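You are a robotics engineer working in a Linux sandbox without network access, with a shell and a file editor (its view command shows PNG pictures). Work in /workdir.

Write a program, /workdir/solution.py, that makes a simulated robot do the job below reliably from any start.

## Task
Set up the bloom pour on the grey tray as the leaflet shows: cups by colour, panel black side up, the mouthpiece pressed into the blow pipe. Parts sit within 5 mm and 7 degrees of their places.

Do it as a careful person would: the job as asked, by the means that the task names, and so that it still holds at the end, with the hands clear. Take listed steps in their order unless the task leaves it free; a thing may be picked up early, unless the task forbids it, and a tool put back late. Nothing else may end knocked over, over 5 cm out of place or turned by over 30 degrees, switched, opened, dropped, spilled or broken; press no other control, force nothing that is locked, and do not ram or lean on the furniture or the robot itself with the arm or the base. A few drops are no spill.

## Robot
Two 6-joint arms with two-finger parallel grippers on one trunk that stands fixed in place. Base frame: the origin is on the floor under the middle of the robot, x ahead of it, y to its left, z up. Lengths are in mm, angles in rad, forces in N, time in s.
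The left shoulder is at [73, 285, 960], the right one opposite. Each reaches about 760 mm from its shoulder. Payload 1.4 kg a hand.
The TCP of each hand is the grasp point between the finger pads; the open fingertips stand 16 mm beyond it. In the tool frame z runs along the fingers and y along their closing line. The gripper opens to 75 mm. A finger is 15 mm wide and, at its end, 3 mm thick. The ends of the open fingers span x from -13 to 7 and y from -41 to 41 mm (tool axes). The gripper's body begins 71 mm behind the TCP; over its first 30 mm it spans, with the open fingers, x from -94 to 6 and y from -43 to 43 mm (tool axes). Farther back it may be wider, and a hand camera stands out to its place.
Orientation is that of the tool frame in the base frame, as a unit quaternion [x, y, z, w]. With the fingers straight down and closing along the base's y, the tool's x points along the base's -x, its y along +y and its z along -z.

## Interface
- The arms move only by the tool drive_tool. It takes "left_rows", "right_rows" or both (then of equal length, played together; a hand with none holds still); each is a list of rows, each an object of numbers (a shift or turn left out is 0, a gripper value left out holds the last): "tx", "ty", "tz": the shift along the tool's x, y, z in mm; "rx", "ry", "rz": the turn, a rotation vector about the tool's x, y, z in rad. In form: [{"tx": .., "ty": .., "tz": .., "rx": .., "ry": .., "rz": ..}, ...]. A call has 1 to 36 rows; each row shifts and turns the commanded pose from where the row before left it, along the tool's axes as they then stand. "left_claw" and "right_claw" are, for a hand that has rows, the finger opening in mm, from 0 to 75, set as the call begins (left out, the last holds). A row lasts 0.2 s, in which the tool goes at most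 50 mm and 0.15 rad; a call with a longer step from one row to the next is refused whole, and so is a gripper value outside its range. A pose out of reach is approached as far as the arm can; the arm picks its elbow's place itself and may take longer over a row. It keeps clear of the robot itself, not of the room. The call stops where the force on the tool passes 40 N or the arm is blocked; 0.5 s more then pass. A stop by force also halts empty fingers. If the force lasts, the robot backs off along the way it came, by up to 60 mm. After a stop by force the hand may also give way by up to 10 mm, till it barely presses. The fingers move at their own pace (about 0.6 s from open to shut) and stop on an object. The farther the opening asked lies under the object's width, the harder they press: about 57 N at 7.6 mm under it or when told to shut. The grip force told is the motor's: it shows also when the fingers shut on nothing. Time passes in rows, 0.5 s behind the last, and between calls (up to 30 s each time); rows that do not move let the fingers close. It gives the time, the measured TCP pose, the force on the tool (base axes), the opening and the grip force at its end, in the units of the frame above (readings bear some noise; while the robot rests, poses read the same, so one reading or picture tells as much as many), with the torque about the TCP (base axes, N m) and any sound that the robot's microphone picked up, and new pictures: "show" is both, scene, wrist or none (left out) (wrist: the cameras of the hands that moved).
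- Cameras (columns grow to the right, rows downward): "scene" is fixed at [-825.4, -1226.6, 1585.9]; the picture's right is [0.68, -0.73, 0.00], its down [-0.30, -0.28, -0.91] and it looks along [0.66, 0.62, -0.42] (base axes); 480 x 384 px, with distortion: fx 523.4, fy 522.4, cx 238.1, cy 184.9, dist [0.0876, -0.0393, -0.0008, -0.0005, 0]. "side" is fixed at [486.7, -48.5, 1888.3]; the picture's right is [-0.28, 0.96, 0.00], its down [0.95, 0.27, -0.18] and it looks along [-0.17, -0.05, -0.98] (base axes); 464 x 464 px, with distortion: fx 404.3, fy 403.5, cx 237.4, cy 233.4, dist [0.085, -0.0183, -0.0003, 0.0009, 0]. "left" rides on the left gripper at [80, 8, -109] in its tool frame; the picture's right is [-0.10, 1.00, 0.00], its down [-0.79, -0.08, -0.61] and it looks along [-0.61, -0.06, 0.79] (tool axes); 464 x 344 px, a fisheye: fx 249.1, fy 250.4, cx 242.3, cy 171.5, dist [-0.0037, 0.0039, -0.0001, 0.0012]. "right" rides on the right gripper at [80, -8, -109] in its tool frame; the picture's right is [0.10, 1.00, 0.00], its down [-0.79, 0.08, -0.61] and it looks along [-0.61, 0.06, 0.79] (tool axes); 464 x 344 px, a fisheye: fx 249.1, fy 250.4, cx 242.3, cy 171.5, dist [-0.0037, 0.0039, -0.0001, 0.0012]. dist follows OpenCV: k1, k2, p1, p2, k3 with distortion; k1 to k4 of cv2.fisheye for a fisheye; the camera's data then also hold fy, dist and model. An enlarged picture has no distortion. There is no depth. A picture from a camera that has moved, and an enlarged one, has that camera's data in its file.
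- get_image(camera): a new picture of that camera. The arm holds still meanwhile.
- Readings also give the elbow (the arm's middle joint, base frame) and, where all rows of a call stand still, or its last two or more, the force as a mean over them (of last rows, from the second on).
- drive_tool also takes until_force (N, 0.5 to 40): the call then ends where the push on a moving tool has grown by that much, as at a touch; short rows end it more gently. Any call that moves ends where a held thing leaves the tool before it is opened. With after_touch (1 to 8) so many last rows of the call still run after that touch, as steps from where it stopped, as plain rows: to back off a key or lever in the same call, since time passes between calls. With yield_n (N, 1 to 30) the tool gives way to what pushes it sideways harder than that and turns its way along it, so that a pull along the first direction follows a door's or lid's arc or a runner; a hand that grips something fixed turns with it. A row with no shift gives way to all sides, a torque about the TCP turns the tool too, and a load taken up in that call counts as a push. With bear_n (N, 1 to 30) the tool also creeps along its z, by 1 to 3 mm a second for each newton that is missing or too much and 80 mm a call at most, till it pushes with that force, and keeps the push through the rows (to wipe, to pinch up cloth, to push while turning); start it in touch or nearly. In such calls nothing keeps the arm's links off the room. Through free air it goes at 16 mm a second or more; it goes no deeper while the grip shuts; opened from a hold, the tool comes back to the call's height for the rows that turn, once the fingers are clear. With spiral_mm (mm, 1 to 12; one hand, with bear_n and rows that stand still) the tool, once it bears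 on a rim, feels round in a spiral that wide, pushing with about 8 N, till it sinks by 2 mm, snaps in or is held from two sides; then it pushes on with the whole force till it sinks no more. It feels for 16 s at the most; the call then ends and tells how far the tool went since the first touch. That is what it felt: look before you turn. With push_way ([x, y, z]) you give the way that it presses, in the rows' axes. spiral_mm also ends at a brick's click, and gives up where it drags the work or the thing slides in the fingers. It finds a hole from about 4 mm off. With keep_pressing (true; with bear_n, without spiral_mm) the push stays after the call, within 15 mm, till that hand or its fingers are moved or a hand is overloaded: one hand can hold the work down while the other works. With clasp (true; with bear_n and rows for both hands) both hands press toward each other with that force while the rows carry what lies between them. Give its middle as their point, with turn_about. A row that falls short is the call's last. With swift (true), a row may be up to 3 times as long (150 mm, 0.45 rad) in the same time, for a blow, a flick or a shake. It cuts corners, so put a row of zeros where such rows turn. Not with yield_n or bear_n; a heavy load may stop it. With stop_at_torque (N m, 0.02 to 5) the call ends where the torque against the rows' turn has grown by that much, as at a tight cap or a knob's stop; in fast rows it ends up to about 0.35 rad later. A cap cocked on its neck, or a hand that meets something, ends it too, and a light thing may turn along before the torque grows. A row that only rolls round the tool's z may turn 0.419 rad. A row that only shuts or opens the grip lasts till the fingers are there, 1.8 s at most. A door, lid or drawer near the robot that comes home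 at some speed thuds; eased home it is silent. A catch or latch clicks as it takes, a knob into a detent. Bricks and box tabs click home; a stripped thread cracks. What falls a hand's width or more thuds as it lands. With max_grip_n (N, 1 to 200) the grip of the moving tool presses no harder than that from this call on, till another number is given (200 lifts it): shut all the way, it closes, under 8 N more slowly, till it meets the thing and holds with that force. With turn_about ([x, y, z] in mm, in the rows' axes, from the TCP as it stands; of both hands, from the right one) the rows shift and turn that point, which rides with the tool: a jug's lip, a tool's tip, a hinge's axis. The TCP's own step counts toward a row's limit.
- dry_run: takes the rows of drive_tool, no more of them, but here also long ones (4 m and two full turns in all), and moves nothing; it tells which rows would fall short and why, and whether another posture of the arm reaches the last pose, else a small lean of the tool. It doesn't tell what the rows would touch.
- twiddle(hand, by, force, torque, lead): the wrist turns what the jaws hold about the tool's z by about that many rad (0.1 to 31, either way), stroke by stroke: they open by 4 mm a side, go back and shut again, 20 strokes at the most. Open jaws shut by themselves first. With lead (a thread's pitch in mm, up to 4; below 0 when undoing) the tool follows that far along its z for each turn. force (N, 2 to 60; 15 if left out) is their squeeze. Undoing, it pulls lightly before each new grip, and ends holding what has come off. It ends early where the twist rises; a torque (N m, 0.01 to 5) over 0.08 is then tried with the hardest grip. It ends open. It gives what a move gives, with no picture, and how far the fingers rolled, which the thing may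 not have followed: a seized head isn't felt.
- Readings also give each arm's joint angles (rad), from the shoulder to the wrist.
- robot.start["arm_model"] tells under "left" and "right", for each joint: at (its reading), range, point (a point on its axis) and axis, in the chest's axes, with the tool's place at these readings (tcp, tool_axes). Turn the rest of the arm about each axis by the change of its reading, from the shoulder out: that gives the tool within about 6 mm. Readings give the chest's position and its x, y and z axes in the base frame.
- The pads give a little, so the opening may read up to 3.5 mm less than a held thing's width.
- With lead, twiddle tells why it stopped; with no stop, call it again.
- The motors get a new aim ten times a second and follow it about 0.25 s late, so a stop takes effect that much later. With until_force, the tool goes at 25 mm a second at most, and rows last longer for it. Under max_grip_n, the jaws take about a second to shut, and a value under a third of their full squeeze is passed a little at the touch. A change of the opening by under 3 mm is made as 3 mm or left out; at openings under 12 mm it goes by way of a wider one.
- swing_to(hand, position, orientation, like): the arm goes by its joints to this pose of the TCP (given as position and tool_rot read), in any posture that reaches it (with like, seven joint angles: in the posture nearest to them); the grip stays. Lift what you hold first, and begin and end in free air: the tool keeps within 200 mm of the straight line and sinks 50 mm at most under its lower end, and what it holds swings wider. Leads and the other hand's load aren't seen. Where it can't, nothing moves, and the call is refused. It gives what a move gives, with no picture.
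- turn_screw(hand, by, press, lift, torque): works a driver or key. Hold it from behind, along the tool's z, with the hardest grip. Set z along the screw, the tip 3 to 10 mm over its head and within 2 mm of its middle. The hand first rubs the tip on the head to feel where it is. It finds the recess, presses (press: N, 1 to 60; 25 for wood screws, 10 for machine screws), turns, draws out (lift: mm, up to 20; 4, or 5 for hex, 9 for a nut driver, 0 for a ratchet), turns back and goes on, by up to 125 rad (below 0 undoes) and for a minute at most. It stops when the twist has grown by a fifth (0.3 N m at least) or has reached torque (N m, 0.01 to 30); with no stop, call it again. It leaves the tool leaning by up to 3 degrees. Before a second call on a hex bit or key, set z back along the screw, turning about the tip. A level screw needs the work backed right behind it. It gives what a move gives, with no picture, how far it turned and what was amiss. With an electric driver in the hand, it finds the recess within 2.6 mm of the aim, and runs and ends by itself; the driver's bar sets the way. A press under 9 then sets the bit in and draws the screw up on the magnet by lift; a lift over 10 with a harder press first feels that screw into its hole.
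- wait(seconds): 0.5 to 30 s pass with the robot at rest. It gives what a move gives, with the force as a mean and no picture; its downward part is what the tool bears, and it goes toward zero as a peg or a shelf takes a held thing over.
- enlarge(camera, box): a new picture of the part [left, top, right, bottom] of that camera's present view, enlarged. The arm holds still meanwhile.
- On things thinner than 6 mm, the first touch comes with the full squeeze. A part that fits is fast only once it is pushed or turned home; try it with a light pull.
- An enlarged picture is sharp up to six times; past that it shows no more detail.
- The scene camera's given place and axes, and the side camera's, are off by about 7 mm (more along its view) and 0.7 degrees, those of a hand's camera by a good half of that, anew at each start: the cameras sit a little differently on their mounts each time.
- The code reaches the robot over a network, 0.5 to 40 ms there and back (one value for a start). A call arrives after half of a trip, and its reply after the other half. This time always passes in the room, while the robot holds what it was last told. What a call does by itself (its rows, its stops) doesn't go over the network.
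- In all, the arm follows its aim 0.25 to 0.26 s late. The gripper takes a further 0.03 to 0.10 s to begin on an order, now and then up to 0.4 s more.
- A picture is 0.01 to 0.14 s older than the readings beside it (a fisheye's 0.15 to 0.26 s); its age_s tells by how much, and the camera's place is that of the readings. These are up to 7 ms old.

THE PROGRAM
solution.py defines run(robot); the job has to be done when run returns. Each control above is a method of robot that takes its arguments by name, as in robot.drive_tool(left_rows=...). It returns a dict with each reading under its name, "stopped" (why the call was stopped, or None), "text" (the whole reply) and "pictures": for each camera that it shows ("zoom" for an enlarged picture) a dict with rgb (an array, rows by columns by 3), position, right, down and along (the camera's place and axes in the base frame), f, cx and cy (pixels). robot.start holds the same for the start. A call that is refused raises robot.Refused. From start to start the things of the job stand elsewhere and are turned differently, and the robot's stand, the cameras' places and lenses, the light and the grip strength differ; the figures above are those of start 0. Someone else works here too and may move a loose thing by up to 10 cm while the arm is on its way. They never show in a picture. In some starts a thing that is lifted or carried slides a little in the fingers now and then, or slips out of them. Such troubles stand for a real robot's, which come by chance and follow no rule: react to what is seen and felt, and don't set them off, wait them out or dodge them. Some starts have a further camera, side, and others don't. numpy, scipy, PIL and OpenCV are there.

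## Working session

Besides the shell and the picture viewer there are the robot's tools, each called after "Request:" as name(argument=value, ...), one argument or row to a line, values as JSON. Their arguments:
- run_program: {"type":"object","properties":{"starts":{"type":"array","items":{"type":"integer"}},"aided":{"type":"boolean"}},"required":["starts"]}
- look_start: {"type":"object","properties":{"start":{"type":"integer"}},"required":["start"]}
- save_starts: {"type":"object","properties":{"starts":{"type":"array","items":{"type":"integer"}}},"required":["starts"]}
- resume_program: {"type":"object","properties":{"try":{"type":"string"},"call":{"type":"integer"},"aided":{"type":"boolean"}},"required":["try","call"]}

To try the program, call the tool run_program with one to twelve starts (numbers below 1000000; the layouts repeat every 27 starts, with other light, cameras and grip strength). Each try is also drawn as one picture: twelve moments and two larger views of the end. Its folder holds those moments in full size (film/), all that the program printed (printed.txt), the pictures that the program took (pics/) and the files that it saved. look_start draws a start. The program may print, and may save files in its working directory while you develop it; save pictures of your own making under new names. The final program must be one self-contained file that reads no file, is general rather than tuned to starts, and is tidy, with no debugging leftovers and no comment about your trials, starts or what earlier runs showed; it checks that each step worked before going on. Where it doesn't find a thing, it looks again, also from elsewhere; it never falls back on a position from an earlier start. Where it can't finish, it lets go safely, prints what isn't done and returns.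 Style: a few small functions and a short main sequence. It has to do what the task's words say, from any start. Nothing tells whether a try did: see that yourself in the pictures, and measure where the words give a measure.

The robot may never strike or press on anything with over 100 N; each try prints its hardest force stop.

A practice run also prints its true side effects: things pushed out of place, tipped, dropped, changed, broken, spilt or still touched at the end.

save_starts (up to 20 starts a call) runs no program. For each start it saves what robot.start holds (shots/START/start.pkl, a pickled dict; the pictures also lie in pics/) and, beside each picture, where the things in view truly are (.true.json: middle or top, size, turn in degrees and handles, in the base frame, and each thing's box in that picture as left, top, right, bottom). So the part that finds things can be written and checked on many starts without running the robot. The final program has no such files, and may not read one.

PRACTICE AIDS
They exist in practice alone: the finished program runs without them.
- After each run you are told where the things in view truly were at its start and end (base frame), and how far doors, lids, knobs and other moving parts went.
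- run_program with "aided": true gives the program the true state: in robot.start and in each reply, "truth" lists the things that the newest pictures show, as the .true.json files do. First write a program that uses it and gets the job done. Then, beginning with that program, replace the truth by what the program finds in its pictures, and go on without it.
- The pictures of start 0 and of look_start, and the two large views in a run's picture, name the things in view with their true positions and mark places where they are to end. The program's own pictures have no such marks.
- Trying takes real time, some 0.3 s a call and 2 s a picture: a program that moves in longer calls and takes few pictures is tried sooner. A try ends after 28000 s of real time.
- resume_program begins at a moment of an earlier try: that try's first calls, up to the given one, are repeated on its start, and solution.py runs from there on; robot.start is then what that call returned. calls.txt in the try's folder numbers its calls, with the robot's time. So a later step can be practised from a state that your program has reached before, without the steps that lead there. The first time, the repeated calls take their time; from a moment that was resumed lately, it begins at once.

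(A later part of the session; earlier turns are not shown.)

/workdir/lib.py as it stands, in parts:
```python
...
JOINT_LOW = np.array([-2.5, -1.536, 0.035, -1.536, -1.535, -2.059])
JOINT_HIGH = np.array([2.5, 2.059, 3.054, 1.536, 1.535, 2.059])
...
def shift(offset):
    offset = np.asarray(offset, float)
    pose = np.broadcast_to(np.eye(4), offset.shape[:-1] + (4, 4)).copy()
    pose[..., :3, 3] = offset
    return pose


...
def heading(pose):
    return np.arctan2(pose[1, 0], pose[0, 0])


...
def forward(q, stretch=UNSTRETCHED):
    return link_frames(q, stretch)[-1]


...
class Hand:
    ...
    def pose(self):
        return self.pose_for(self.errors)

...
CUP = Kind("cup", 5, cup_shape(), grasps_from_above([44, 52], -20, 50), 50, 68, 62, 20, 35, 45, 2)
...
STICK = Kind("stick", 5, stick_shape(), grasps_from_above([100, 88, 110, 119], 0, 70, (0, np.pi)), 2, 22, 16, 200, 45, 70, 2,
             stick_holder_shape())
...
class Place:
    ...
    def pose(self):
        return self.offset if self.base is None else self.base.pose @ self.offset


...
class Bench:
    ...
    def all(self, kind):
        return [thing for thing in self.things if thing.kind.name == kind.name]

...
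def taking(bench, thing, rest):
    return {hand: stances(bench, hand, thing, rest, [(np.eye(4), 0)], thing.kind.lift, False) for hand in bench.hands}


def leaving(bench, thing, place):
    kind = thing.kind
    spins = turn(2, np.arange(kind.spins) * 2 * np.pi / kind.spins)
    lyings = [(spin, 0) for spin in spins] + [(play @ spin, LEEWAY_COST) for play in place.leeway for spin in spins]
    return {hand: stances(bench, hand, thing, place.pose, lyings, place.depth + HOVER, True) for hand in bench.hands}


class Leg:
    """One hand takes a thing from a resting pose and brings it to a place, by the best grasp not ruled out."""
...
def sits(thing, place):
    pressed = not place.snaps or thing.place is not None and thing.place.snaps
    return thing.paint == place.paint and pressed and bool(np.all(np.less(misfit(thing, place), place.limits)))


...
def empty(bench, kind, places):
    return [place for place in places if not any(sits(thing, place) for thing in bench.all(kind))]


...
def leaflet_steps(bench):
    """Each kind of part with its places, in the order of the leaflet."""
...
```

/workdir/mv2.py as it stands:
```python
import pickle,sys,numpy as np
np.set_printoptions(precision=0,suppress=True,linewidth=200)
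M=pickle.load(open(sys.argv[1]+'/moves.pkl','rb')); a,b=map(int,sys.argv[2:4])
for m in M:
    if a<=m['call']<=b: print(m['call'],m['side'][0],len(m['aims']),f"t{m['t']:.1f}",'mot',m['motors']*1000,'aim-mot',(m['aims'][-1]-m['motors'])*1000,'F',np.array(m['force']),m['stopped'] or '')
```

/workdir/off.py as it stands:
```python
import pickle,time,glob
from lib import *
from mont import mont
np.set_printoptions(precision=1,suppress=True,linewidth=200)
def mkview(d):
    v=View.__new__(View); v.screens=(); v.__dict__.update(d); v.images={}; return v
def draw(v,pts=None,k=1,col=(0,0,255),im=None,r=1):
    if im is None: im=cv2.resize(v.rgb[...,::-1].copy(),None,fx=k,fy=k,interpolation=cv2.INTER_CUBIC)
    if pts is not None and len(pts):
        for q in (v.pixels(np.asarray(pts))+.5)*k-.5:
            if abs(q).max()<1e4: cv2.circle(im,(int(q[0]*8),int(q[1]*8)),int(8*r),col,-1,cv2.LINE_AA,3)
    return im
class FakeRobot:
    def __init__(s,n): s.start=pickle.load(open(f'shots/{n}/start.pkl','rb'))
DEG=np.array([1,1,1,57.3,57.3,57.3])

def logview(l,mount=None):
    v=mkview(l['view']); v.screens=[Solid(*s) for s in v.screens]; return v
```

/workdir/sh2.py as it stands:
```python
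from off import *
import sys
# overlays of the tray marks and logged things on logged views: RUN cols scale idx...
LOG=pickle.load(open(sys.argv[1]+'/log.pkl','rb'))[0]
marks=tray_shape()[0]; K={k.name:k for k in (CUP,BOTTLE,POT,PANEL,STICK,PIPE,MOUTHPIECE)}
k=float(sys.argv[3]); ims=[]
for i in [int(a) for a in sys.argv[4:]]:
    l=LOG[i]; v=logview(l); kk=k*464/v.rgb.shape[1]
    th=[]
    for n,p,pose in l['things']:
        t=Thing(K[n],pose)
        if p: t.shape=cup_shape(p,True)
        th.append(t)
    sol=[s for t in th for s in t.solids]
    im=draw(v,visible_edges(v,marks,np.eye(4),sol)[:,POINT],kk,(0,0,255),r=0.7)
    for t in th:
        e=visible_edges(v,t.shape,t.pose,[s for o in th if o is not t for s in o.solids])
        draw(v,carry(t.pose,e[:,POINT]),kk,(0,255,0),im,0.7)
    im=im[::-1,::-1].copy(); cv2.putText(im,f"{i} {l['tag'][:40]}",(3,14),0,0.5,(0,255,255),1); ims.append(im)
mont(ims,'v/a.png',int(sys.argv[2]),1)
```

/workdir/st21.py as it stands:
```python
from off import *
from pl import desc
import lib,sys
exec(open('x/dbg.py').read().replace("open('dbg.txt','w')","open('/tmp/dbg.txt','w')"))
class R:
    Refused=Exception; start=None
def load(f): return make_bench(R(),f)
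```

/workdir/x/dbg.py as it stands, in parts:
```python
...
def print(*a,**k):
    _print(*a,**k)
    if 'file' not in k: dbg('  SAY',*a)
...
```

View /workdir/runs/082_start28/film.png

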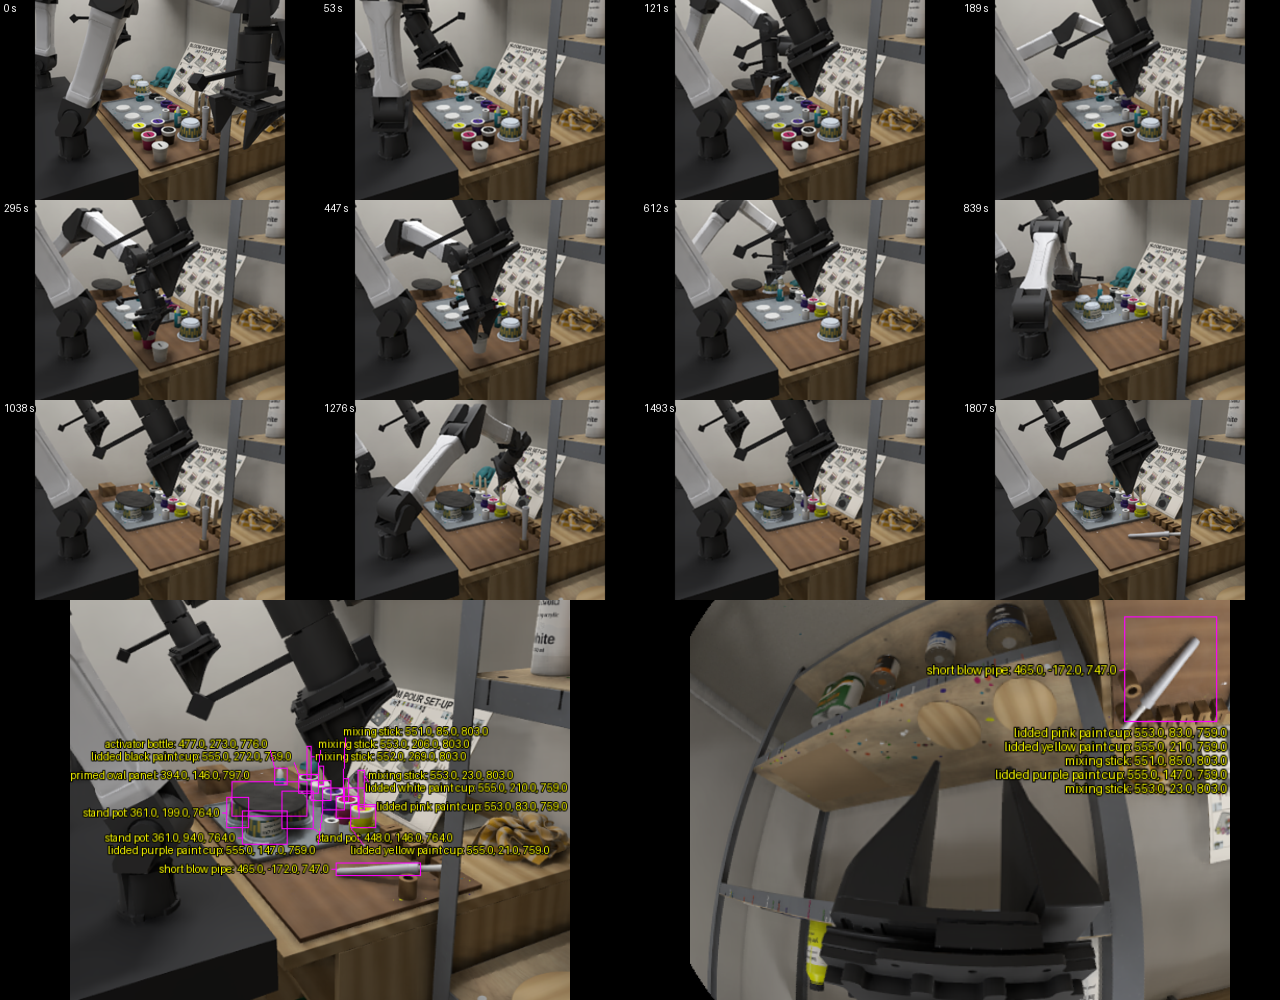

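```bash
cd /workdir; sed -n '/== call 807/,/== call 999/p' runs/082_start26/dbg.txt | cut -c1-140 | head -90; cat > an30.py <<'E'
import sys,time
from st21 import *
st=sys.argv[1]
b=load(f'runs/082_start26/state{st}.pkl')
kind,places=leaflet_steps(b)[4]
free=[t for t in b.all(STICK) if not any(sits(t,p) for p in places)]
out=[f'state {st}',str([(t.paint,round(np.degrees(heading(t.pose))),t.pose[:3,3].round(1).tolist()) for t in b.all(CUP)]),str([t.pose[:2,3].round().tolist() for t in free])]
starts={t:taking(b,t,t.pose) for t in free}
for p in empty(b,kind,places):
    e=leaving(b,free[0],p)
    out.append(f'{p.base.paint} end-feasible '+str({h.side:[(int(k),round(e[h].costs[k])) for k in np.flatnonzero(np.isfinite(e[h].costs))][:12] for h in b.hands}))
    out.append('    '+str([round(Leg(t,t.pose,p,starts[t],e).cost,1) for t in free]))
out.append('start-feasible '+str([{h.side:np.flatnonzero(np.isfinite(starts[t][h].costs)).tolist() for h in b.hands} for t in free[:2]]))
print('\n'.join(out))
E
for k in 1066 1211 1378 1490; do (OMP_NUM_THREADS=1 timeout 100 python an30.py $k > /tmp/a30_$k.txt 2>&1 &) ; done; sleep 1; while pgrep -f an30.py >/dev/null; do sleep 1; done; cat /tmp/a30_*.txt
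```

```text
== call 807 t1146 left pot [115.9 382.9] -> [-82.  54.   5.] cost 22 yaw 75 pitch 40 h 54
  grip 75 -> 75.0 0.1N z 296.1
  #104 cal2 l 200/0.76 [ 2.9  1.5  0.5  0.1 -0.3 -0. ]
  #104 refit pot 337/0.65 [ 1.   0.5  0.4  0.1  0.  -0.2] -> [116.9 383.5   0.9] yaw -0 lean 0.1 
  creep 7mm n2  [-0.   1.1  1.2] w1.5 f2 
  creep 15mm n4  [-0.5 -0.8 -0. ] w2.0 f8 
  #105 refit pot 187/0.72 [-1.3  0.2 -0.1  0.2  0.  -1.3] -> [115.6 383.6   0.8] yaw -1 lean 0.4 
  creep 1mm n3  [-0.1  0.4 -0.9] w3.9 f10 
  grip 64 -> 64.0 0.0N z 74.0
  creep 10mm n6  [0.8 0.2 1.6] w1.4 f4 g64.1/1.1
  creep 5mm n2  [0.6 0.  1.2] w0.4 f4 g64.3/0.8
  creep 4mm n1  [0.9 0.1 2. ] w0.7 f6 g64.4/2.6
  took 64.3 1.3N z 60
  creep 35mm n8  [ 0.5  0.1 -0.8] w3.6 f3 g64.0/0.0
  grip 75 -> 75.0 0.2N z 95.8
  creep 13mm n5  [0.5 0.3 0.6] w1.6 f3 
  creep 10mm n6  [ 0.1 -0.8  1.6] w0.7 f4 
  #107 refit pot 376/0.79 [-0.6  0.9 -0.2  0.  -0.1  0.7] -> [115.  384.5   0.6] yaw -1 lean 0.4 
  SAY the pot was not lifted
== call 873 t1218 left pot [115.  384.5] -> [-82.  54.   5.] cost 23 yaw 89 pitch 40 h 54
  grip 75 -> 75.0 0.1N z 295.3
  #109 cal2 l 198/0.82 [-27.4  -2.2  -8.6  -0.2   4.5  -0. ]
  #109 refit pot 143/0.36 [-12.4  -3.5  -6.3  -0.2   0.7  -7.3] -> [115.  384.5   0.6] yaw -1 lean 0.4 
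  RELOCATE pot
  #110 cal l 120/0.73 [ 0.8 -0.2  0.3 -0.  -0.1  0. ]
  #110 cal2 l 397/0.83 [-0.3 -0.3 -0.3  0.1  0.   0.1]
  #110 refit pot 228/0.76 [-5.1 -0.3 -0.6 -0.  -0.  -0.4] -> [109.9 384.3   0. ] yaw -1 lean 0.3 
  found pot [109.9 384.3   0. ]
  SAY things have been moved near the pot
== call 881 t1244 left pot [109.9 384.3] -> [-82.  54.   5.] cost 23 yaw 89 pitch 30 h 55
  grip 75 -> 75.0 0.1N z 291.7
  #112 cal2 l 221/0.82 [-15.6  -2.4  -4.7  -0.4   2.7   0.3]
  #112 refit pot 401/0.78 [-13.   -0.6  -8.7  -0.4   2.   -5.3] -> [ 96.9 383.9  -8.7] yaw -6 lean 1.9 
  SAY things have been moved near the pot
== call 887 t1270 left pot [ 96.9 383.9] -> [-82.  54.   5.] cost 27 yaw 84 pitch 40 h 54
  grip 75 -> 75.0 0.1N z 290.4
  #114 cal2 l 203/0.77 [ 9.8  1.9  5.1  0.4 -2.  -0.1]
  #114 refit pot 375/0.75 [ 5.5  1.1  6.9 -0.1 -1.3 -6.7] -> [102.7 384.4  -2. ] yaw -13 lean 0.7 
  SAY things have been moved near the pot
== call 893 t1293 left pot [102.7 384.4] -> [-82.  54.   5.] cost 22 yaw 92 pitch 40 h 54
  grip 75 -> 75.0 0.0N z 296.6
  #116 cal2 l 204/0.79 [-20.   -0.9  -7.1   0.3   2.8   0.6]
  #116 refit pot 368/0.76 [-12.3  -2.8  -3.7  -0.1   0.7   5.3] -> [ 90.1 384.4  -5.6] yaw -8 lean 1.4 
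  SAY things have been moved near the pot
== call 899 t1317 left pot [ 90.1 384.4] -> [-82.  54.   5.] cost 29 yaw 97 pitch 40 h 54
  grip 75 -> 75.0 0.1N z 286.8
  #118 cal2 l 210/0.79 [-26.   -1.7  -7.4  -0.1   4.1   0.6]
  #118 refit pot 315/0.73 [-18.   -2.7  -7.5  -0.1   1.8   2.2] -> [ 71.7 384.1 -12.6] yaw -6 lean 3.2 
  SAY things have been moved near the pot
== call 905 t1341 left pot [ 71.7 384.1] -> [-82.  54.   5.] cost 30 yaw 69 pitch 39 h 54
  grip 75 -> 75.0 0.2N z 287.7
  #120 cal2 l 35/0.13 [-2.   4.7  1.2  0.5  0.1  0.7]
  #120 refit pot 246/0.58 [-18.    1.9   9.9  -1.1  -3.9   1.2] -> [ 54.5 387.8  -1.7] yaw -4 lean 1.6 
  SAY things have been moved near the pot
== call 911 t1363 left pot [ 54.5 387.8] -> [-82.  54.   5.] cost 35 yaw 86 pitch 39 h 54
  grip 75 -> 75.0 0.2N z 294.7
  #122 cal2 l 212/0.80 [-4.3 -0.2 -6.1  1.3  0.5 -0.5]
  #122 refit pot 376/0.71 [-0.3 -0.1  2.   0.9  0.2  0.5] -> [ 54.2 387.7   0.3] yaw -4 lean 0.7 
  creep 3mm n3  [0.3 0.2 1.1] w1.4 f2 
  creep 16mm n4  [0.6 0.1 1.4] w3.1 f1 
  #123 refit pot 194/0.74 [ 0.1  0.6  1.9  0.8 -0.   0.3] -> [ 54.3 388.3   2.1] yaw -4 lean 0.5 
  creep 1mm n2  [ 0.9 -0.3 -0.2] w3.4 f3 
  grip 64 -> 64.0 0.1N z 75.2
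  creep 10mm n3  [ 1.4 -0.3 -0.8] w1.5 f7 g64.1/0.1
  creep 3mm n1  [ 1.2 -0.4  1.5] w0.2 f3 g64.1/0.0
  creep 5mm n2  [ 0.9 -0.4  2. ] w0.6 f5 g64.3/0.6
  creep 5mm n2  [ 1.  -0.4  2.2] w0.6 f8 g64.3/1.4
  creep 5mm n3  [ 1.4 -0.1  1.8] w1.0 f5 g64.3/1.9
  took 64.3 1.8N z 56
  creep 35mm n6  [ 0.5 -0.1  0. ] w2.8 f3 g64.4/2.0
  #125 cal l 146/0.76 [-0.1  0.  -0.6  0.   0.1  0. ]
  #125 cal2 l 324/0.69 [ 0.2 -0.2 -0.2  0.  -0.1 -0. ]
  #125 hold 297/0.60 [ 1.2 -0.2  0.4 -0.3  1.6  0.5] 
  creep 11mm n3  [0.7 0.2 0.7] w1.1 f3 g64.4/1.7
  #127 cal l 124/0.67 [ 0.8 -0.7  1.  -0.  -0.1 -0.1]
  #127 cal2 l 335/0.65 [ 0.3 -0.2 -0.4  0.1 -0.1 -0. ]
  #127 hold 314/0.63 [-0.   0.   0.1 -0.   0.1  0.1] 
  creep 3mm n1  [-0.2 -0.   0.2] w0.2 f3 g64.4/1.8
  creep 8mm n2  [ 0.3 -0.2 -0. ] w0.6 f3 g64.4/2.0
  creep 5mm n2  [-0.6 -0.6  0. ] w0.8 f6 g64.4/2.0
  grip 75 -> 75.0 0.1N z 58.7
  creep 20mm n4  [ 0.1 -0.3  0.4] w0.6 f5 
  creep 10mm n3  [ 2.2 -1.1  1.2] w2.7 f5 
  #129 cal l 159/0.76 [-0.2  0.2 -0.4  0.1  0.  -0. ]
  #129 cal2 l 606/0.65 [ 0.2 -0.2 -0.3  0.2 -0.  -0. ]
  #129 refit pot 410/0.78 [0.3 1.1 0.  0.2 0.  0.1] -> [-81.4  53.    5. ] yaw -135 lean 0.2 
  PUT pot misfit [1.1 0.2]
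== call 999 t1462 right panel [-75.1 304.9] -> [-50.   0.  65.] cost 21 yaw -14 pitch 75 h 3
state 1066
[('yellow', 180, [111.2, -126.6, 5.2]), ('purple', 0, [112.4, -1.1, 4.7]), ('black', 0, [112.3, 126.6, 4.7]), ('pink', 0, [113.1, -63.2, 5.1]), ('white', 0, [112.0, 62.4, 4.9])]
[[140.0, -192.0], [140.0, -233.0], [139.0, -274.0], [140.0, -314.0], [139.0, -355.0]]
yellow end-feasible {'left': [(12, 17), (13, 17), (44, 21), (45, 21), (60, 28), (61, 28), (62, 11), (63, 11)], 'right': [(6, 17), (7, 17), (8, 10), (9, 10), (10, 20), (11, 20), (22, 12), (23, 12), (24, 16), (25, 16), (26, 22), (27, 22)]}
    [np.float64(17.4), np.float64(17.5), np.float64(17.4), np.float64(17.4), np.float64(17.5)]
purple end-feasible {'left': [(10, 8), (11, 8), (12, 9), (13, 9), (26, 7), (27, 7), (42, 9), (43, 9), (44, 8), (45, 8), (58, 13), (59, 13)], 'right': [(10, 10), (11, 10), (12, 11), (13, 11), (26, 8), (27, 8), (42, 14), (43, 14), (44, 11), (45, 11), (58, 17), (59, 17)]}
    [np.float64(22.6), np.float64(22.6), np.float64(22.6), np.float64(22.6), np.float64(23.9)]
black end-feasible {'left': [(6, 31), (7, 31), (8, 10), (9, 10), (10, 8), (11, 8), (12, 10), (13, 10), (22, 18), (23, 18), (24, 8), (25, 8)], 'right': [(62, 19), (63, 19)]}
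    [np.float64(33.3), np.float64(33.3), np.float64(33.2), np.float64(33.3), np.float64(inf)]
pink end-feasible {'left': [(12, 9), (13, 9), (26, 21), (27, 21), (28, 32), (29, 32), (44, 8), (45, 8), (60, 9), (61, 9), (62, 8), (63, 8)], 'right': [(8, 16), (9, 16), (10, 21), (11, 21), (24, 14), (25, 14), (26, 21), (27, 21), (40, 21), (41, 21), (42, 23), (43, 23)]}
    [np.float64(28.8), np.float64(28.5), np.float64(28.8), np.float64(29.1), np.float64(28.2)]
white end-feasible {'left': [(8, 13), (9, 13), (10, 7), (11, 7), (12, 8), (13, 8), (14, 8), (15, 8), (24, 10), (25, 10), (26, 7), (27, 7)], 'right': [(12, 10), (13, 10), (44, 12), (45, 12), (60, 15), (61, 15), (62, 9), (63, 9)]}
    [np.float64(22.8), np.float64(22.8), np.float64(22.8), np.float64(22.8), np.float64(32.7)]
start-feasible [{'left': [], 'right': [4, 6, 8, 10, 12, 14, 20, 22, 24, 26, 28, 30, 38, 40, 42, 44, 46, 54, 56, 58, 60, 62]}, {'left': [], 'right': [4, 6, 8, 10, 12, 14, 20, 22, 24, 26, 28, 30, 36, 38, 40, 42, 44, 46, 52, 54, 56, 58, 60, 62]}]
state 1211
[('yellow', 180, [111.2, -126.6, 5.2]), ('purple', 0, [112.4, -1.1, 4.7]), ('black', 0, [112.3, 126.6, 4.7]), ('pink', 0, [113.1, -63.2, 5.1]), ('white', 0, [112.0, 62.4, 4.9])]
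[[140.0, -192.0], [140.0, -233.0], [140.0, -314.0], [139.0, -355.0]]
yellow end-feasible {'left': [(12, 17), (13, 17), (44, 21), (45, 21), (60, 28), (61, 28), (62, 11), (63, 11)], 'right': [(6, 17), (7, 17), (8, 7), (9, 7), (10, 10), (11, 10), (12, 17), (13, 17), (14, 24), (15, 24), (22, 12), (23, 12)]}
    [np.float64(17.4), np.float64(17.3), np.float64(17.5), np.float64(17.4)]
purple end-feasible {'left': [], 'right': [(10, 10), (11, 10), (12, 11), (13, 11), (26, 8), (27, 8), (42, 14), (43, 14), (44, 11), (45, 11), (58, 17), (59, 17)]}
    [np.float64(22.7), np.float64(22.6), np.float64(22.7), np.float64(24.2)]
pink end-feasible {'left': [], 'right': [(8, 16), (9, 16), (10, 20), (11, 20), (24, 14), (25, 14), (26, 20), (27, 20), (40, 21), (41, 21), (42, 22), (43, 22)]}
    [np.float64(28.9), np.float64(28.6), np.float64(29.2), np.float64(28.4)]
white end-feasible {'left': [(8, 13), (9, 13), (10, 18), (11, 18), (24, 15), (25, 15), (40, 18), (41, 18), (42, 8), (43, 8), (44, 21), (45, 21)], 'right': [(12, 11), (13, 11), (44, 13), (45, 13), (60, 15), (61, 15), (62, 9), (63, 9)]}
    [np.float64(22.9), np.float64(22.8), np.float64(22.9), np.float64(32.5)]
start-feasible [{'left': [], 'right': [4, 6, 8, 10, 12, 14, 20, 22, 24, 26, 28, 30, 38, 40, 42, 44, 46, 54, 56, 58, 60, 62]}, {'left': [], 'right': [4, 6, 8, 10, 12, 14, 20, 22, 24, 26, 28, 30, 36, 38, 40, 42, 44, 46, 52, 54, 56, 58, 60, 62]}]
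state 1378
[('yellow', 180, [111.2, -126.6, 5.2]), ('purple', 0, [112.4, -1.1, 4.7]), ('black', 0, [112.3, 126.6, 4.7]), ('pink', -2, [112.7, -64.7, 4.5]), ('white', 0, [112.0, 62.4, 4.9])]
[[140.0, -192.0], [140.0, -233.0], [140.0, -314.0]]
yellow end-feasible {'left': [(44, 22), (45, 22), (60, 28), (61, 28), (62, 21), (63, 21)], 'right': [(6, 16), (7, 16), (8, 7), (9, 7), (10, 10), (11, 10), (12, 16), (13, 16), (14, 23), (15, 23), (22, 12), (23, 12)]}
    [np.float64(17.4), np.float64(17.2), np.float64(14.3)]
purple end-feasible {'left': [], 'right': [(10, 23), (11, 23), (42, 14), (43, 14), (58, 17), (59, 17), (60, 12), (61, 12)]}
    [np.float64(25.2), np.float64(25.0), np.float64(24.2)]
white end-feasible {'left': [(8, 13), (9, 13), (10, 18), (11, 18), (24, 15), (25, 15), (40, 18), (41, 18), (42, 8), (43, 8), (44, 21), (45, 21)], 'right': []}
    [np.float64(inf), np.float64(inf), np.float64(inf)]
start-feasible [{'left': [], 'right': [4, 6, 8, 10, 12, 14, 20, 22, 24, 26, 28, 30, 38, 40, 42, 44, 46, 54, 56, 58, 60, 62]}, {'left': [], 'right': [4, 6, 8, 10, 12, 14, 20, 22, 24, 26, 28, 30, 36, 38, 40, 42, 44, 46, 52, 54, 56, 58, 60, 62]}]
state 1490
[('yellow', 180, [111.2, -126.6, 5.2]), ('purple', 0, [112.5, -1.4, 4.6]), ('black', 0, [112.3, 126.6, 4.7]), ('pink', -2, [112.7, -64.7, 4.5]), ('white', 0, [112.0, 62.4, 4.9])]
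[[140.0, -192.0], [140.0, -233.0]]
yellow end-feasible {'left': [], 'right': [(6, 16), (7, 16), (8, 7), (9, 7), (10, 7), (11, 7), (12, 9), (13, 9), (14, 24), (15, 24), (22, 12), (23, 12)]}
    [np.float64(17.5), np.float64(17.3)]
white end-feasible {'left': [(8, 13), (9, 13), (10, 18), (11, 18), (24, 15), (25, 15), (40, 18), (41, 18), (42, 8), (43, 8), (44, 21), (45, 21)], 'right': []}
    [np.float64(inf), np.float64(inf)]
start-feasible [{'left': [], 'right': [4, 6, 8, 10, 12, 14, 20, 22, 24, 26, 28, 30, 38, 40, 42, 44, 46, 54, 56, 58, 60, 62]}, {'left': [], 'right': [4, 6, 8, 10, 12, 14, 20, 22, 24, 26, 28, 30, 36, 38, 40, 42, 44, 46, 52, 54, 56, 58, 60, 62]}]
```

```bash
cd /workdir; sed -n 1,135p src/f_find.py; cat mc.py; for r in 079_start50 079_start24 081_start11 081_start25 082_start27 082_start28 082_start30 077_start20 074_start16 074_start14; do echo $r $(grep "^== .* stick" runs/$r/dbg.txt | sed -E 's/.* (left|right) stick.*-> \[ *[0-9.]+ +(-?[0-9]+).*cost ([0-9]+).*pitch ([0-9]+).*/\1:\2:c\3:p\4/'); done; python sh2.py runs/082_start26 3 1 104 109 110 112 116 122
```

```text
# ---------------------------------------------------------------- looking, and finding the tray and the parts

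def find_tray(bench, hand):
    """Finds the tray under the hand, and so gives the arm's model its first correction."""
    for position, yaw in (((220, -200, 40), -20), ((280, -260, 50), -40), ((200, -120, 50), 0)):
        hand.move(hand.own(position, yaw, 0))
        if not hand.find_fingers():
            continue
        view, offsets, guesses = hand.picture(), grid_offsets(140, 180, 5), []
        for turned in turn(2, np.radians(np.arange(-12, 13, 3))):
            scores = match_scores(view, placed(bench.marks.outline(view.pose[:3, 3])[::4], turned), 3, offsets)
            guesses.append((scores.max(), shift(offsets[scores.argmax()]) @ turned))
        pose = max(guesses, key=lambda guess: guess[0])[1]
        for _ in range(2):
            fit = Fit([view], bench.marks, pose, doubt(20, 5), (), WIDE)
            pose = fit.pose
        if fit.seen > 150 and fit.share > 0.55:
            weight, camera = np.linalg.inv(doubt(3, 1)), inverse(pose) @ view.pose
            for k in range(4):
                hand.learn(weight, weight @ step_between(np.eye(4), hand.camera @ inverse(camera)), doubt(8 / 2 ** k, 3 / 2 ** k))
            hand.calibrate([view], bench.marks, (), FIT_NOISE)
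            return
    raise Trouble("the tray was not found")


def glance(bench, hand, points=None):
    """The hand's picture, or its part round some points, with all that the robot itself screens."""
    view = hand.picture(points)
    view.screens += [solid.at(inverse(view.pose)) for solid in bench.robot_parts(hand)]
    return view


def look(bench, hand, points=np.zeros((0, 3))):
    """A picture, and an enlargement of the points if it shows them.

    The arm's model is corrected by the tray's marks and, where few of them show, by the things that stand about.
    """
    views = [glance(bench, hand)]
    if len(shown := points[views[0].holds(views[0].pixels(points), -10)]) > 1:
        views.append(glance(bench, hand, shown))
    bench.follow_loads()
    fit = hand.calibrate(views, bench.marks, bench.solids(), FIT_NOISE)
    if not fit.good or fit.seen < 180:
        bench.follow_loads()
        standing = [thing for thing in bench.things if thing.kind in (CUP, POT, BOTTLE) and thing.steady]
        hand.calibrate(views[:1], together(standing), bench.solids(*standing) + bench.fixtures, doubt(0.8, 0.15))
    for view in views:
        view.pose = hand.camera
    bench.follow_loads()
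    return views


def together(things):
    shape = Shape()
    for thing in things:
        shape.add(thing.shape, thing.pose)
    return shape


SIGHT = np.array([-0.34, 0.0, 0.94])


def go_to_see(bench, hand, points, distance, earlier=(), *without):
    """Takes the hand to where it sees the points and the tray well, away from the places of earlier views."""
    middle = np.mean(points, 0)
    turns = np.array([pointing(yaw, pitch) for yaw in ALL_ROUND for pitch in np.radians((-30, -15, 0, 15, 30, 45))])
    poses = np.vstack([shift(middle) @ turns @ shift(-share * distance * SIGHT - hand.mount[:3, 3]) for share in (0.85, 1, 1.2)])
    poses = poses[bench.slack(hand, poses, hand.gap, bench.obstacles(hand)) > 10]
    marks, solids, costs = bench.marks.outline(900 * Z)[::12, POINT], bench.solids(*without) + bench.robot_parts(hand), []
    for pose in poses:
        hand.lens.pose = pose @ hand.mount
        eye = hand.lens.pose[:3, 3]
        shown, tray = (np.mean(hand.lens.shows(each, 10) & ~hidden(each, eye, solids, 0)) for each in (points, marks))
        sameness = sum(np.exp(-np.linalg.norm(eye - view.pose[:3, 3]) / 90) for view in earlier)
        effort = np.linalg.norm(step_between(hand.pose, pose) * np.repeat((1, 150), 3)) / 1500
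        slant = 1 - unit(eye - middle)[2]
        costs.append(2 * sameness + effort + 2 * slant + np.linalg.norm(eye - middle) / distance - 2 * min(0.4, tray) - 3 * shown)
    for pose in poses[np.argsort(costs)[:5]]:
        try:
            bench.travel(hand, pose)
        except NoWay:
            continue
        return
    raise NoWay(f"the {hand.side} arm finds no place to look from")


def look_over(bench, hand, spot, half, earlier, *without):
    """A picture of a square of the board."""
    go_to_see(bench, hand, patch(spot, half), 220 + half, earlier, *without)
    return look(bench, hand)[0]


def patch(middle, half):
    return grid_offsets(half, half, half / 2) + (*middle[:2], 20)


def explore(bench, hand):
    """Calibrates the arm over the tray, and returns views of its side of the board."""
    find_tray(bench, hand)
    views = []
    for x, y in ((0, 0), (0, 60), (-60, 290), (60, 290), (-60, 310), (80, 310)):
        views.append(look_over(bench, hand, (x, y * hand.sign), 105, views))
    bench.park(hand)
    return views


TILE = 45


def within_sight(views, point):
    return [view for view in views if np.linalg.norm(view.pose[:3, 3] - point) < 520]


def likely_poses(views, shape, tiles, yaws, others):
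    """For each tile and yaw the pose where the shape matches the views best; the best come first."""
    offsets, guesses = grid_offsets(TILE // 2 - 1, TILE // 2 - 1, 3), []
    for tile, yaw in itertools.product(tiles, yaws):
        pose, scores = shift(tile) @ turn(2, yaw), np.zeros(len(offsets))
        for view in within_sight(views, tile):
            edges = visible_edges(view, shape, pose, others)
            sparse = edges[::len(edges) // 60 + 1]
            if len(edges):
                scores += match_scores(view, placed(sparse, pose), 2, offsets) * len(edges) / len(sparse)
        guesses.append((-scores.max(), shift(offsets[scores.argmax()]) @ pose))
    return [pose for _, pose in sorted(guesses, key=lambda guess: guess[0])]


STANDING, PROPPED = doubt((5, 5, 0.5), (0.3, 0.3, 15)), doubt((3, 3, 2.5), (3.5, 3.5, 1))


def search(bench, views, kind, shape, tiles, count, *lost):
    """The poses of up to `count` standing things of a shape, apart from the known ones; a lost one may stand on something."""
    others, tried, found = bench.solids(*lost), [np.full(3, np.inf)], []
    taken = [thing.pose[:3, 3] for thing in bench.things if thing not in lost]
    yaws = np.arange(0, np.pi, np.pi / 5) if kind in (PANEL, STICK) else [0]
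from lay import *
import sys
from pl import desc
def fresh(n,seed):
    b=fake(n); rng=np.random.default_rng(seed+100*n)
    for h in b.hands: h.errors[ZEROS]=np.radians(rng.normal(0,(.4,.6,.6,1.5,1.6,2.2))); h.errors[PLACE]+=rng.normal(0,3,3); park(h)
    for t in b.things: b.homes[t.kind].append(t.pose)
    return b,rng
def sim(b,p,rng):
    h,t=p.hand,p.thing; k=t.kind; s=''
    if not any(b.route(h,h.pose,t.pose@p.come@shift(-k.back*Z),k.opening) for _ in range(3)): s+='!ROUTE1'
    T=p.place.pose@turn(2,heading(p.leave@inverse(p.grasp)))
    t.put(T@moved_by(rng.normal(0,(.6,.6,0,0,0,.012)))); t.place=p.place
    if not any(b.route(h,p.place.pose@p.go@shift(-k.back*Z),h.pose,k.release) for _ in range(3)): s+='!ROUTE3'
    return s
def job(n,seed,only):
    b,rng=fresh(n,seed); t0=time.time(); out=[]
    for kind,places in leaflet_steps(b):
        if only and kind.name not in only:
            for p in places:
                t=[t for t in b.all(kind) if t.place is None and t.paint==p.paint][0]; t.put(p.pose); t.place=p
            continue
        s=[]
        def bring(b,leg): s.append((f'{leg.thing.pose[1,3]:.0f}>{leg.place.pose[1,3]:.0f}:' if kind is STICK else '')+desc(leg)+sim(b,leg,rng)); return True
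        lib.bring=bring
        try: lib.fill(b,kind,places)
        except Trouble as e: s.append(f'NONE {e}')
        out.append(kind.name+' '+' '.join(s))
    print(n,seed,OFFS[n%27],f't{time.time()-t0:.0f}',' | '.join(out),flush=True)
import lib
if __name__=='__main__':
    for n in sys.argv[3:]:
        for seed in range(int(sys.argv[2])): job(int(n),seed,None if sys.argv[1]=='all' else sys.argv[1])
079_start50 right:125:c15:p50 right:64:c14:p40 right:-0:c9:p20 right:-62:c12:p20 right:-126:c8:p10
079_start24 right:126:c22:p60 right:62:c18:p60 right:-0:c14:p40 right:-62:c14:p40 right:-127:c9:p20
081_start11 right:125:c17:p40 right:63:c14:p40 right:-0:c10:p20 right:-64:c12:p10 right:-127:c8:p10
081_start25 left:127:c17:p60 right:63:c18:p50 right:0:c12:p50 right:-62:c14:p40 right:-126:c11:p20
082_start27 right:125:c14:p40 right:62:c13:p30 right:-0:c9:p10 right:-63:c11:p10 right:-125:c8:p10
082_start28 left:125:c29:p50 right:0:c29:p70 left:64:c27:p60 right:-125:c17:p50 right:-63:c32:p60
082_start30 right:127:c18:p50 right:63:c15:p50 right:0:c11:p30 right:-63:c13:p30 right:-126:c8:p10
077_start20 right:125:c15:p40 right:63:c14:p30 right:-0:c12:p20 right:-63:c11:p10 right:-127:c8:p0
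074_start16 left:126:c21:p60 right:62:c26:p70 right:0:c22:p60 right:-63:c14:p60 right:-126:c17:p40
074_start14 left:61:c30:p50 right:-0:c26:p70 left:-0:c30:p46
```

View /workdir/v/a.png

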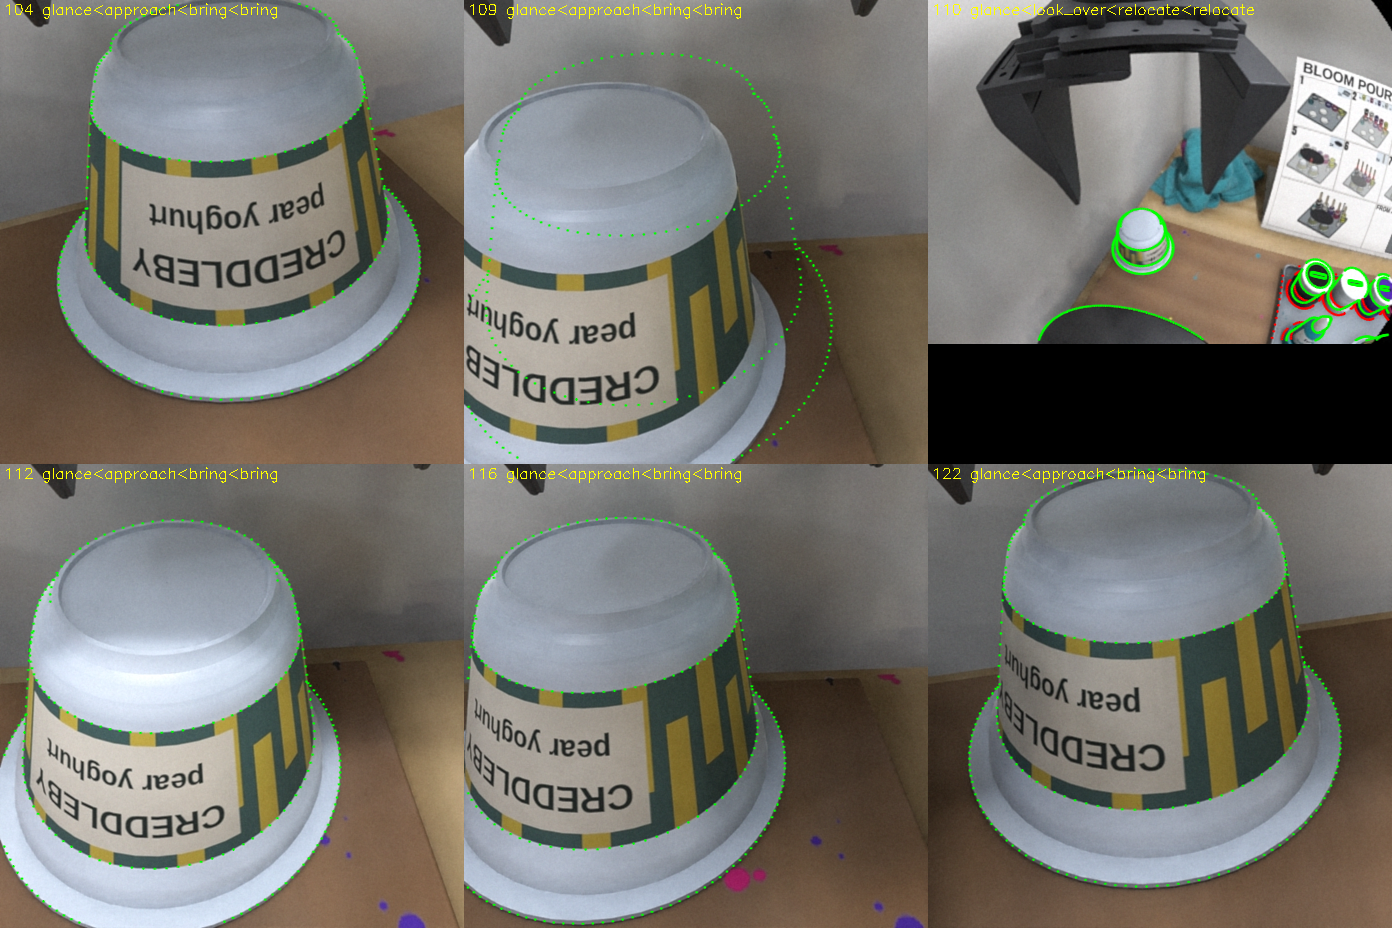

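```bash
cd /workdir; python mv2.py runs/082_start26 806 812; python mv2.py runs/082_start26 868 884; sed -n '873,884p' runs/082_start26/calls.txt; ls runs/082_start26/pics | sed -n '205,226p' | tr '\n' ' '; cat > an31.py <<'E'
from st21 import *
import pickle,glob,json
L=pickle.load(open('runs/082_start26/log.pkl','rb'))
F=sorted(glob.glob('runs/082_start26/pics/*.json'))
print(len(L),len(F),F[:3])
b=load('runs/082_start26/state873.pkl'); h=b.hands[0]
for i in (103,104,105,107,108,109,110,111,112,115,117,121):
    l=L[i]; print(i,l['call'],l['t'],(l['angles']*1000).round(),(shift(h.shoulder)@forward(l['angles'])@l['mount'])[:3,3].round(1),l['tool'][:3,3].round(1))
for f in F[100:126]:
    d=json.load(open(f)); print(f[-16:],np.round(d.get('position',0),1),d.get('age_s'),d.get('time_s'))
print(JOINT_LOW*1000,JOINT_HIGH*1000)
E
python an31.py; sed -n 135,215p src/f_find.py
```

```text
807 r 17 t887.0 mot [-510. -417. 2019. 1115.  -44.  -21.] aim-mot [ -9.  -6. -26.  19. -26. -36.] F [-0.  1. -2.] 
808 l 2 t889.2 mot [   9. -436. 2023. 1180.   -3.  -51.] aim-mot [ -6.   5.  16. -18.  -9. -10.] F [0. 2. 4.] 
809 l 4 t890.3 mot [   9. -435. 2023. 1176.   -3.  -52.] aim-mot [ -6.   4.  16. -14.  -9.  -9.] F [0. 1. 3.] 
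810 l 17 t894.1 mot [   86.   958.  1134.   860.  -653. -1185.] aim-mot [  4.  21. -15.  10. -19. -12.] F [-10.   0.  -0.] 
868 l 2 t945.7 mot [   94.   915.  1107.   892.  -649. -1136.] aim-mot [ -6. -26. -19.  22. -19. -17.] F [ 2.  1. -2.] 
869 l 2 t946.4 mot [   93.   916.  1103.   904.  -651. -1141.] aim-mot [ -5. -27. -15.  10. -17. -12.] F [-2.  0. -4.] 
870 l 5 t947.8 mot [   80.   908.  1096.   935.  -653. -1155.] aim-mot [ -3. -33. -14.   5. -17.  -8.] F [-1.  1. -3.] 
873 l 14 t951.0 mot [   2. -438. 2035. 1150.  -19.  -79.] aim-mot [ -5.  -4. -18.  43.  27.  35.] F [-1.  0. -3.] 
874 l 2 t961.7 mot [   2. -438. 2030. 1171.  -10.  -63.] aim-mot [  0.   0.   5. -21.  -9. -16.] F [-1. -1.  1.] 
875 l 4 t962.9 mot [   2. -438. 2030. 1162.  -12.  -63.] aim-mot [  0.   0.   5. -12.  -7. -16.] F [-1. -1.  0.] 
876 l 19 t967.0 mot [   77.  1194.   681.  1281.  -707. -1503.] aim-mot [  4.   3.   7.   1. -17. -17.] F [ 7. -1.  1.] 
879 l 15 t971.5 mot [ 173.  581. 1101. 1340.  -94. -396.] aim-mot [  4. -18. -22.  14.  10.  10.] F [-2. -2. -4.] 
881 l 9 t973.8 mot [  14. -435. 2030. 1171.   -2.  -56.] aim-mot [-15.  -7.  18.  22.  10.  13.] F [1. 1. 2.] 
882 l 2 t985.0 mot [  14. -436. 2039. 1176.   -2.  -47.] aim-mot [ 0.  1. -9. -5.  0. -9.] F [-0. -0. -2.] 
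883 l 4 t986.2 mot [  12. -436. 2039. 1176.   -2.  -47.] aim-mot [ 2.  1. -9. -5.  0. -9.] F [-2.  1. -2.] 
884 l 19 t990.3 mot [  138.  1147.   698.  1276.  -532. -1442.] aim-mot [  4.  13.  11.   6. -14. -14.] F [4. 0. 1.] 
873 951.0 s drive_tool
874 961.7 s swing_to
875 962.9 s drive_tool
876 967.0 s drive_tool
877 967.0 s get_image
878 967.1 s enlarge
879 971.5 s drive_tool
880 971.6 s get_image
881 973.8 s drive_tool
882 985.0 s swing_to
883 986.2 s drive_tool
884 990.3 s drive_tool
164_zoom.json 164_zoom.png 200_right.json 200_right.png 201_zoom.json 201_zoom.png 207_left.json 207_left.png 208_zoom.json 208_zoom.png 223_zoom.json 223_zoom.png 257_left.json 257_left.png 258_zoom.json 258_zoom.png 265_left.json 265_left.png 266_zoom.json 266_zoom.png 293_left.json 293_left.png 2 189 ['runs/082_start26/pics/000_left.json', 'runs/082_start26/pics/000_right.json', 'runs/082_start26/pics/000_scene.json']
    yaws = np.arange(0, np.pi, np.pi / 5) if kind in (PANEL, STICK) else [0]
    leniency = 0.16 if lost and kind is POT else 0
    for pose in likely_poses(views, shape, tiles, yaws, others):
        if len(tried) <= 2 * count + 6 and np.linalg.norm(np.array(tried) - pose[:3, 3], axis=1).min() > 9:
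            tried.append(pose[:3, 3])
            near = within_sight(views, pose[:3, 3])
            fits = [Fit(near, shape, Fit(near, shape, pose, STANDING, others).pose, STANDING, others)]
            if lost and not kind.holder:
                fits.append(Fit(near, shape, best_fit(near, shape, raised(pose, 5), PROPPED, others).pose, PROPPED, others))
            for fit, pose, trust in zip(fits, (upright(fits[0].pose), fits[-1].pose), (1, 0.8)):
                match = pose_scores(near, shape, fit.pose, np.zeros((1, 6)), others, 0.5)[0]
                if fit.seen > 60 and fit.share > 0.55 - leniency and match > (0.28 - leniency) * fit.expected:
                    found.append((match * fit.share * trust, pose))
    poses = []
    for _, pose in sorted(found, key=lambda each: -each[0]):
        if len(poses) < count and all(np.linalg.norm(pose[:3, 3] - spot) > 22 for spot in taken):
            poses.append(pose)
            taken.append(pose[:3, 3])
    return poses


LID_COLOURS = {"yellow": (0.9, 0.9, 0.2), "pink": (0.85, 0.2, 0.45), "purple": (0.4, 0.25, 0.75),
               "white": (1, 1, 1), "black": (0.2, 0.2, 0.2)}


def lid_colour(bench, views, cup):
    """The colour of the lid's middle against its white rim, from the views that glint least."""
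    ratios = []
    for view in within_sight(views, cup.pose[:3, 3]):
        circles = [carry(cup.pose, radius * spokes(24) + 50 * Z) for radius in (15.5, 22)]
        shown = view.shows(circles[1]) & ~hidden(circles[1], view.pose[:3, 3], bench.solids(cup), 1)
        if shown.mean() > 0.6:
            middle, rim = (np.median(view.colours(view.pixels(circle[shown])), 0) for circle in circles)
            ratios.append(middle / rim)
    return np.percentile(ratios, 25, axis=0) if ratios else np.full(3, 0.6)


def with_slot_found(views, pose, others):
    """The pose of a cup, turned to where the views from above show its slot."""
    steps = np.outer(np.radians(sorted(range(-90, 90, 3), key=abs)), np.r_[0, 0, 0, Z])
    steep = [view for view in views if unit(view.pose[:3, 3] - carry(pose, [50 * Z])[0])[2] > 0.3]
    return pose @ moved_by(steps[pose_scores(steep, slot_shape(), pose, steps, others, 0.8).argmax()])


def name_cups(bench, views):
    cups = bench.all(CUP)
    colours = np.array([lid_colour(bench, views, cup) for cup in cups])
    for k, paint in zip(*linear_sum_assignment(((colours[:, None] - list(LID_COLOURS.values())) ** 2).sum(2))):
        cup = cups[k]
        cup.paint = list(LID_COLOURS)[paint]
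        cup.shape = cup_shape(cup.paint, slot=True)
        cup.put(with_slot_found(within_sight(views, cup.pose[:3, 3]), cup.pose, bench.solids(cup)))


def reconcile(bench, views):
    """Lets the views and the things found in them correct each other."""
    landmarks = together(bench.things).add(bench.marks)
    for view in views:
        if (fit := Fit([view], landmarks, np.eye(4), doubt(2, 0.4), bench.holders)).good:
            view.pose = inverse(fit.pose) @ view.pose
    for thing in bench.things:
        near = within_sight(views, thing.pose[:3, 3])
        if thing.kind is STICK:
            follow_holder(bench, near, thing)
        elif (fit := Fit(near, thing.shape, thing.pose, doubt((2, 2, 0.2), (0.2, 0.2, 4)), bench.solids(thing))).good:
            thing.put(upright(fit.pose))


def find_things(bench, views, tiles):
    """Adds the things that are still missing, as far as the views show them; tells whether all are there."""
    for kind in KINDS * 2:
        if (missing := kind.count - len(bench.all(kind))):
            for pose in search(bench, views, kind, kind.sought, tiles + kind.level * Z, missing):
                bench.add(Thing(kind, pose))
            reconcile(bench, views)
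    return all(len(bench.all(kind)) == kind.count for kind in KINDS)


def survey(bench):
    """Finds the tray and every part, with more views of the board for as long as a part is missing."""
    views = [view for hand in bench.hands for view in explore(bench, hand)]Traceback (most recent call last):
  File "/workdir/an31.py", line 8, in <module>
    l=L[i]; print(i,l['call'],l['t'],(l['angles']*1000).round(),(shift(h.shoulder)@forward(l['angles'])@l['mount'])[:3,3].round(1),l['tool'][:3,3].round(1))
      ~^^^
IndexError: tuple index out of range
```

```bash
cd /workdir/runs/082_start26/pics; for f in $(ls *.json | sort -V | awk -F_ '$1>=809 && $1<=916'); do python3 -c "
import json,sys;d=json.load(open('$f'));print('$f',d.get('position'),d.get('along'),d.get('age_s'))"; done | grep -v "^8[2-6]"; cd /workdir; python mv2.py runs/082_start26 885 916 | grep -v " [24] t"; python - <<'E'
import json,glob,re,numpy as np
# how far the camera moved between a picture and the enlargement right after it
for run in sorted(glob.glob('/workdir/runs/08[12]*')):
    F={int(re.match(r'\d+',f.split('/')[-1]).group()):f for f in glob.glob(run+'/pics/*.json')}
    out=[]
    for n in sorted(F):
        if n+1 in F and 'zoom' in F[n+1] and n:
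            a,b=(np.array(json.load(open(F[k]))['position']) for k in (n,n+1)); d=np.linalg.norm(a-b)
            if d>0.8: out.append((n,round(d,1)))
    print(run[-11:],out)
E
```

```text
811_right.json [303.7, -22.9, 944.5] [0.4243, 0.108, -0.8991] 0.217
812_zoom.json [303.7, -22.9, 944.5] [0.4243, 0.1079, -0.8991] 0.214
887 l 17 t994.8 mot [   7. -428. 2037. 1161.  -14.  -73.] aim-mot [ -7.  -8. -17.  36.  22.  34.] F [-0.  0. -3.] 
890 l 18 t1012.1 mot [   80.  1031.  1005.  1058.  -689. -1375.] aim-mot [  5.  22.   3.   3. -21. -13.] F [-5. -1.  0.] 
893 l 16 t1016.4 mot [   3. -442. 2032. 1148.  -19.  -80.] aim-mot [ -3.  -5. -22.  44.  27.  38.] F [-1.  1. -3.] 
896 l 19 t1034.0 mot [   79.  1175.   705.  1311.  -703. -1564.] aim-mot [  7.   4.  25.  -2. -16. -12.] F [ 5. -1.  1.] 
899 l 18 t1039.1 mot [   3. -429. 2049. 1168.  -17.  -77.] aim-mot [ -1.  -5. -22.  39.  25.  38.] F [-1. -0. -3.] 
902 l 20 t1057.2 mot [   80.  1234.   634.  1443.  -701. -1681.] aim-mot [  7. -13.  29. -18. -20. -15.] F [ 6. -0.  0.] 
905 l 18 t1062.2 mot [  10. -426. 2046. 1168.  -17.  -73.] aim-mot [ -6.  -5. -19.  39.  27.  37.] F [-2. -1. -2.] 
908 l 16 t1078.1 mot [   99.   803.  1480.   644.  -626. -1044.] aim-mot [  7.  23. -24.  17. -17. -17.] F [-8. -1.  1.] 
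911 l 14 t1082.3 mot [  12. -435. 2033. 1147.  -14.  -68.] aim-mot [ -9.  -5. -20.  47.  24.  30.] F [-1. -0. -2.] 
914 l 18 t1098.7 mot [  112.   794.  1435.   846.  -661. -1384.] aim-mot [  5.  17. -16.   9. -21. -16.] F [-8.  0.  0.] 
081_start11 []
081_start12 []
081_start17 []
081_start25 []
082_start26 [(954, np.float64(0.9))]
082_start27 []
082_start28 []
082_start30 []
```

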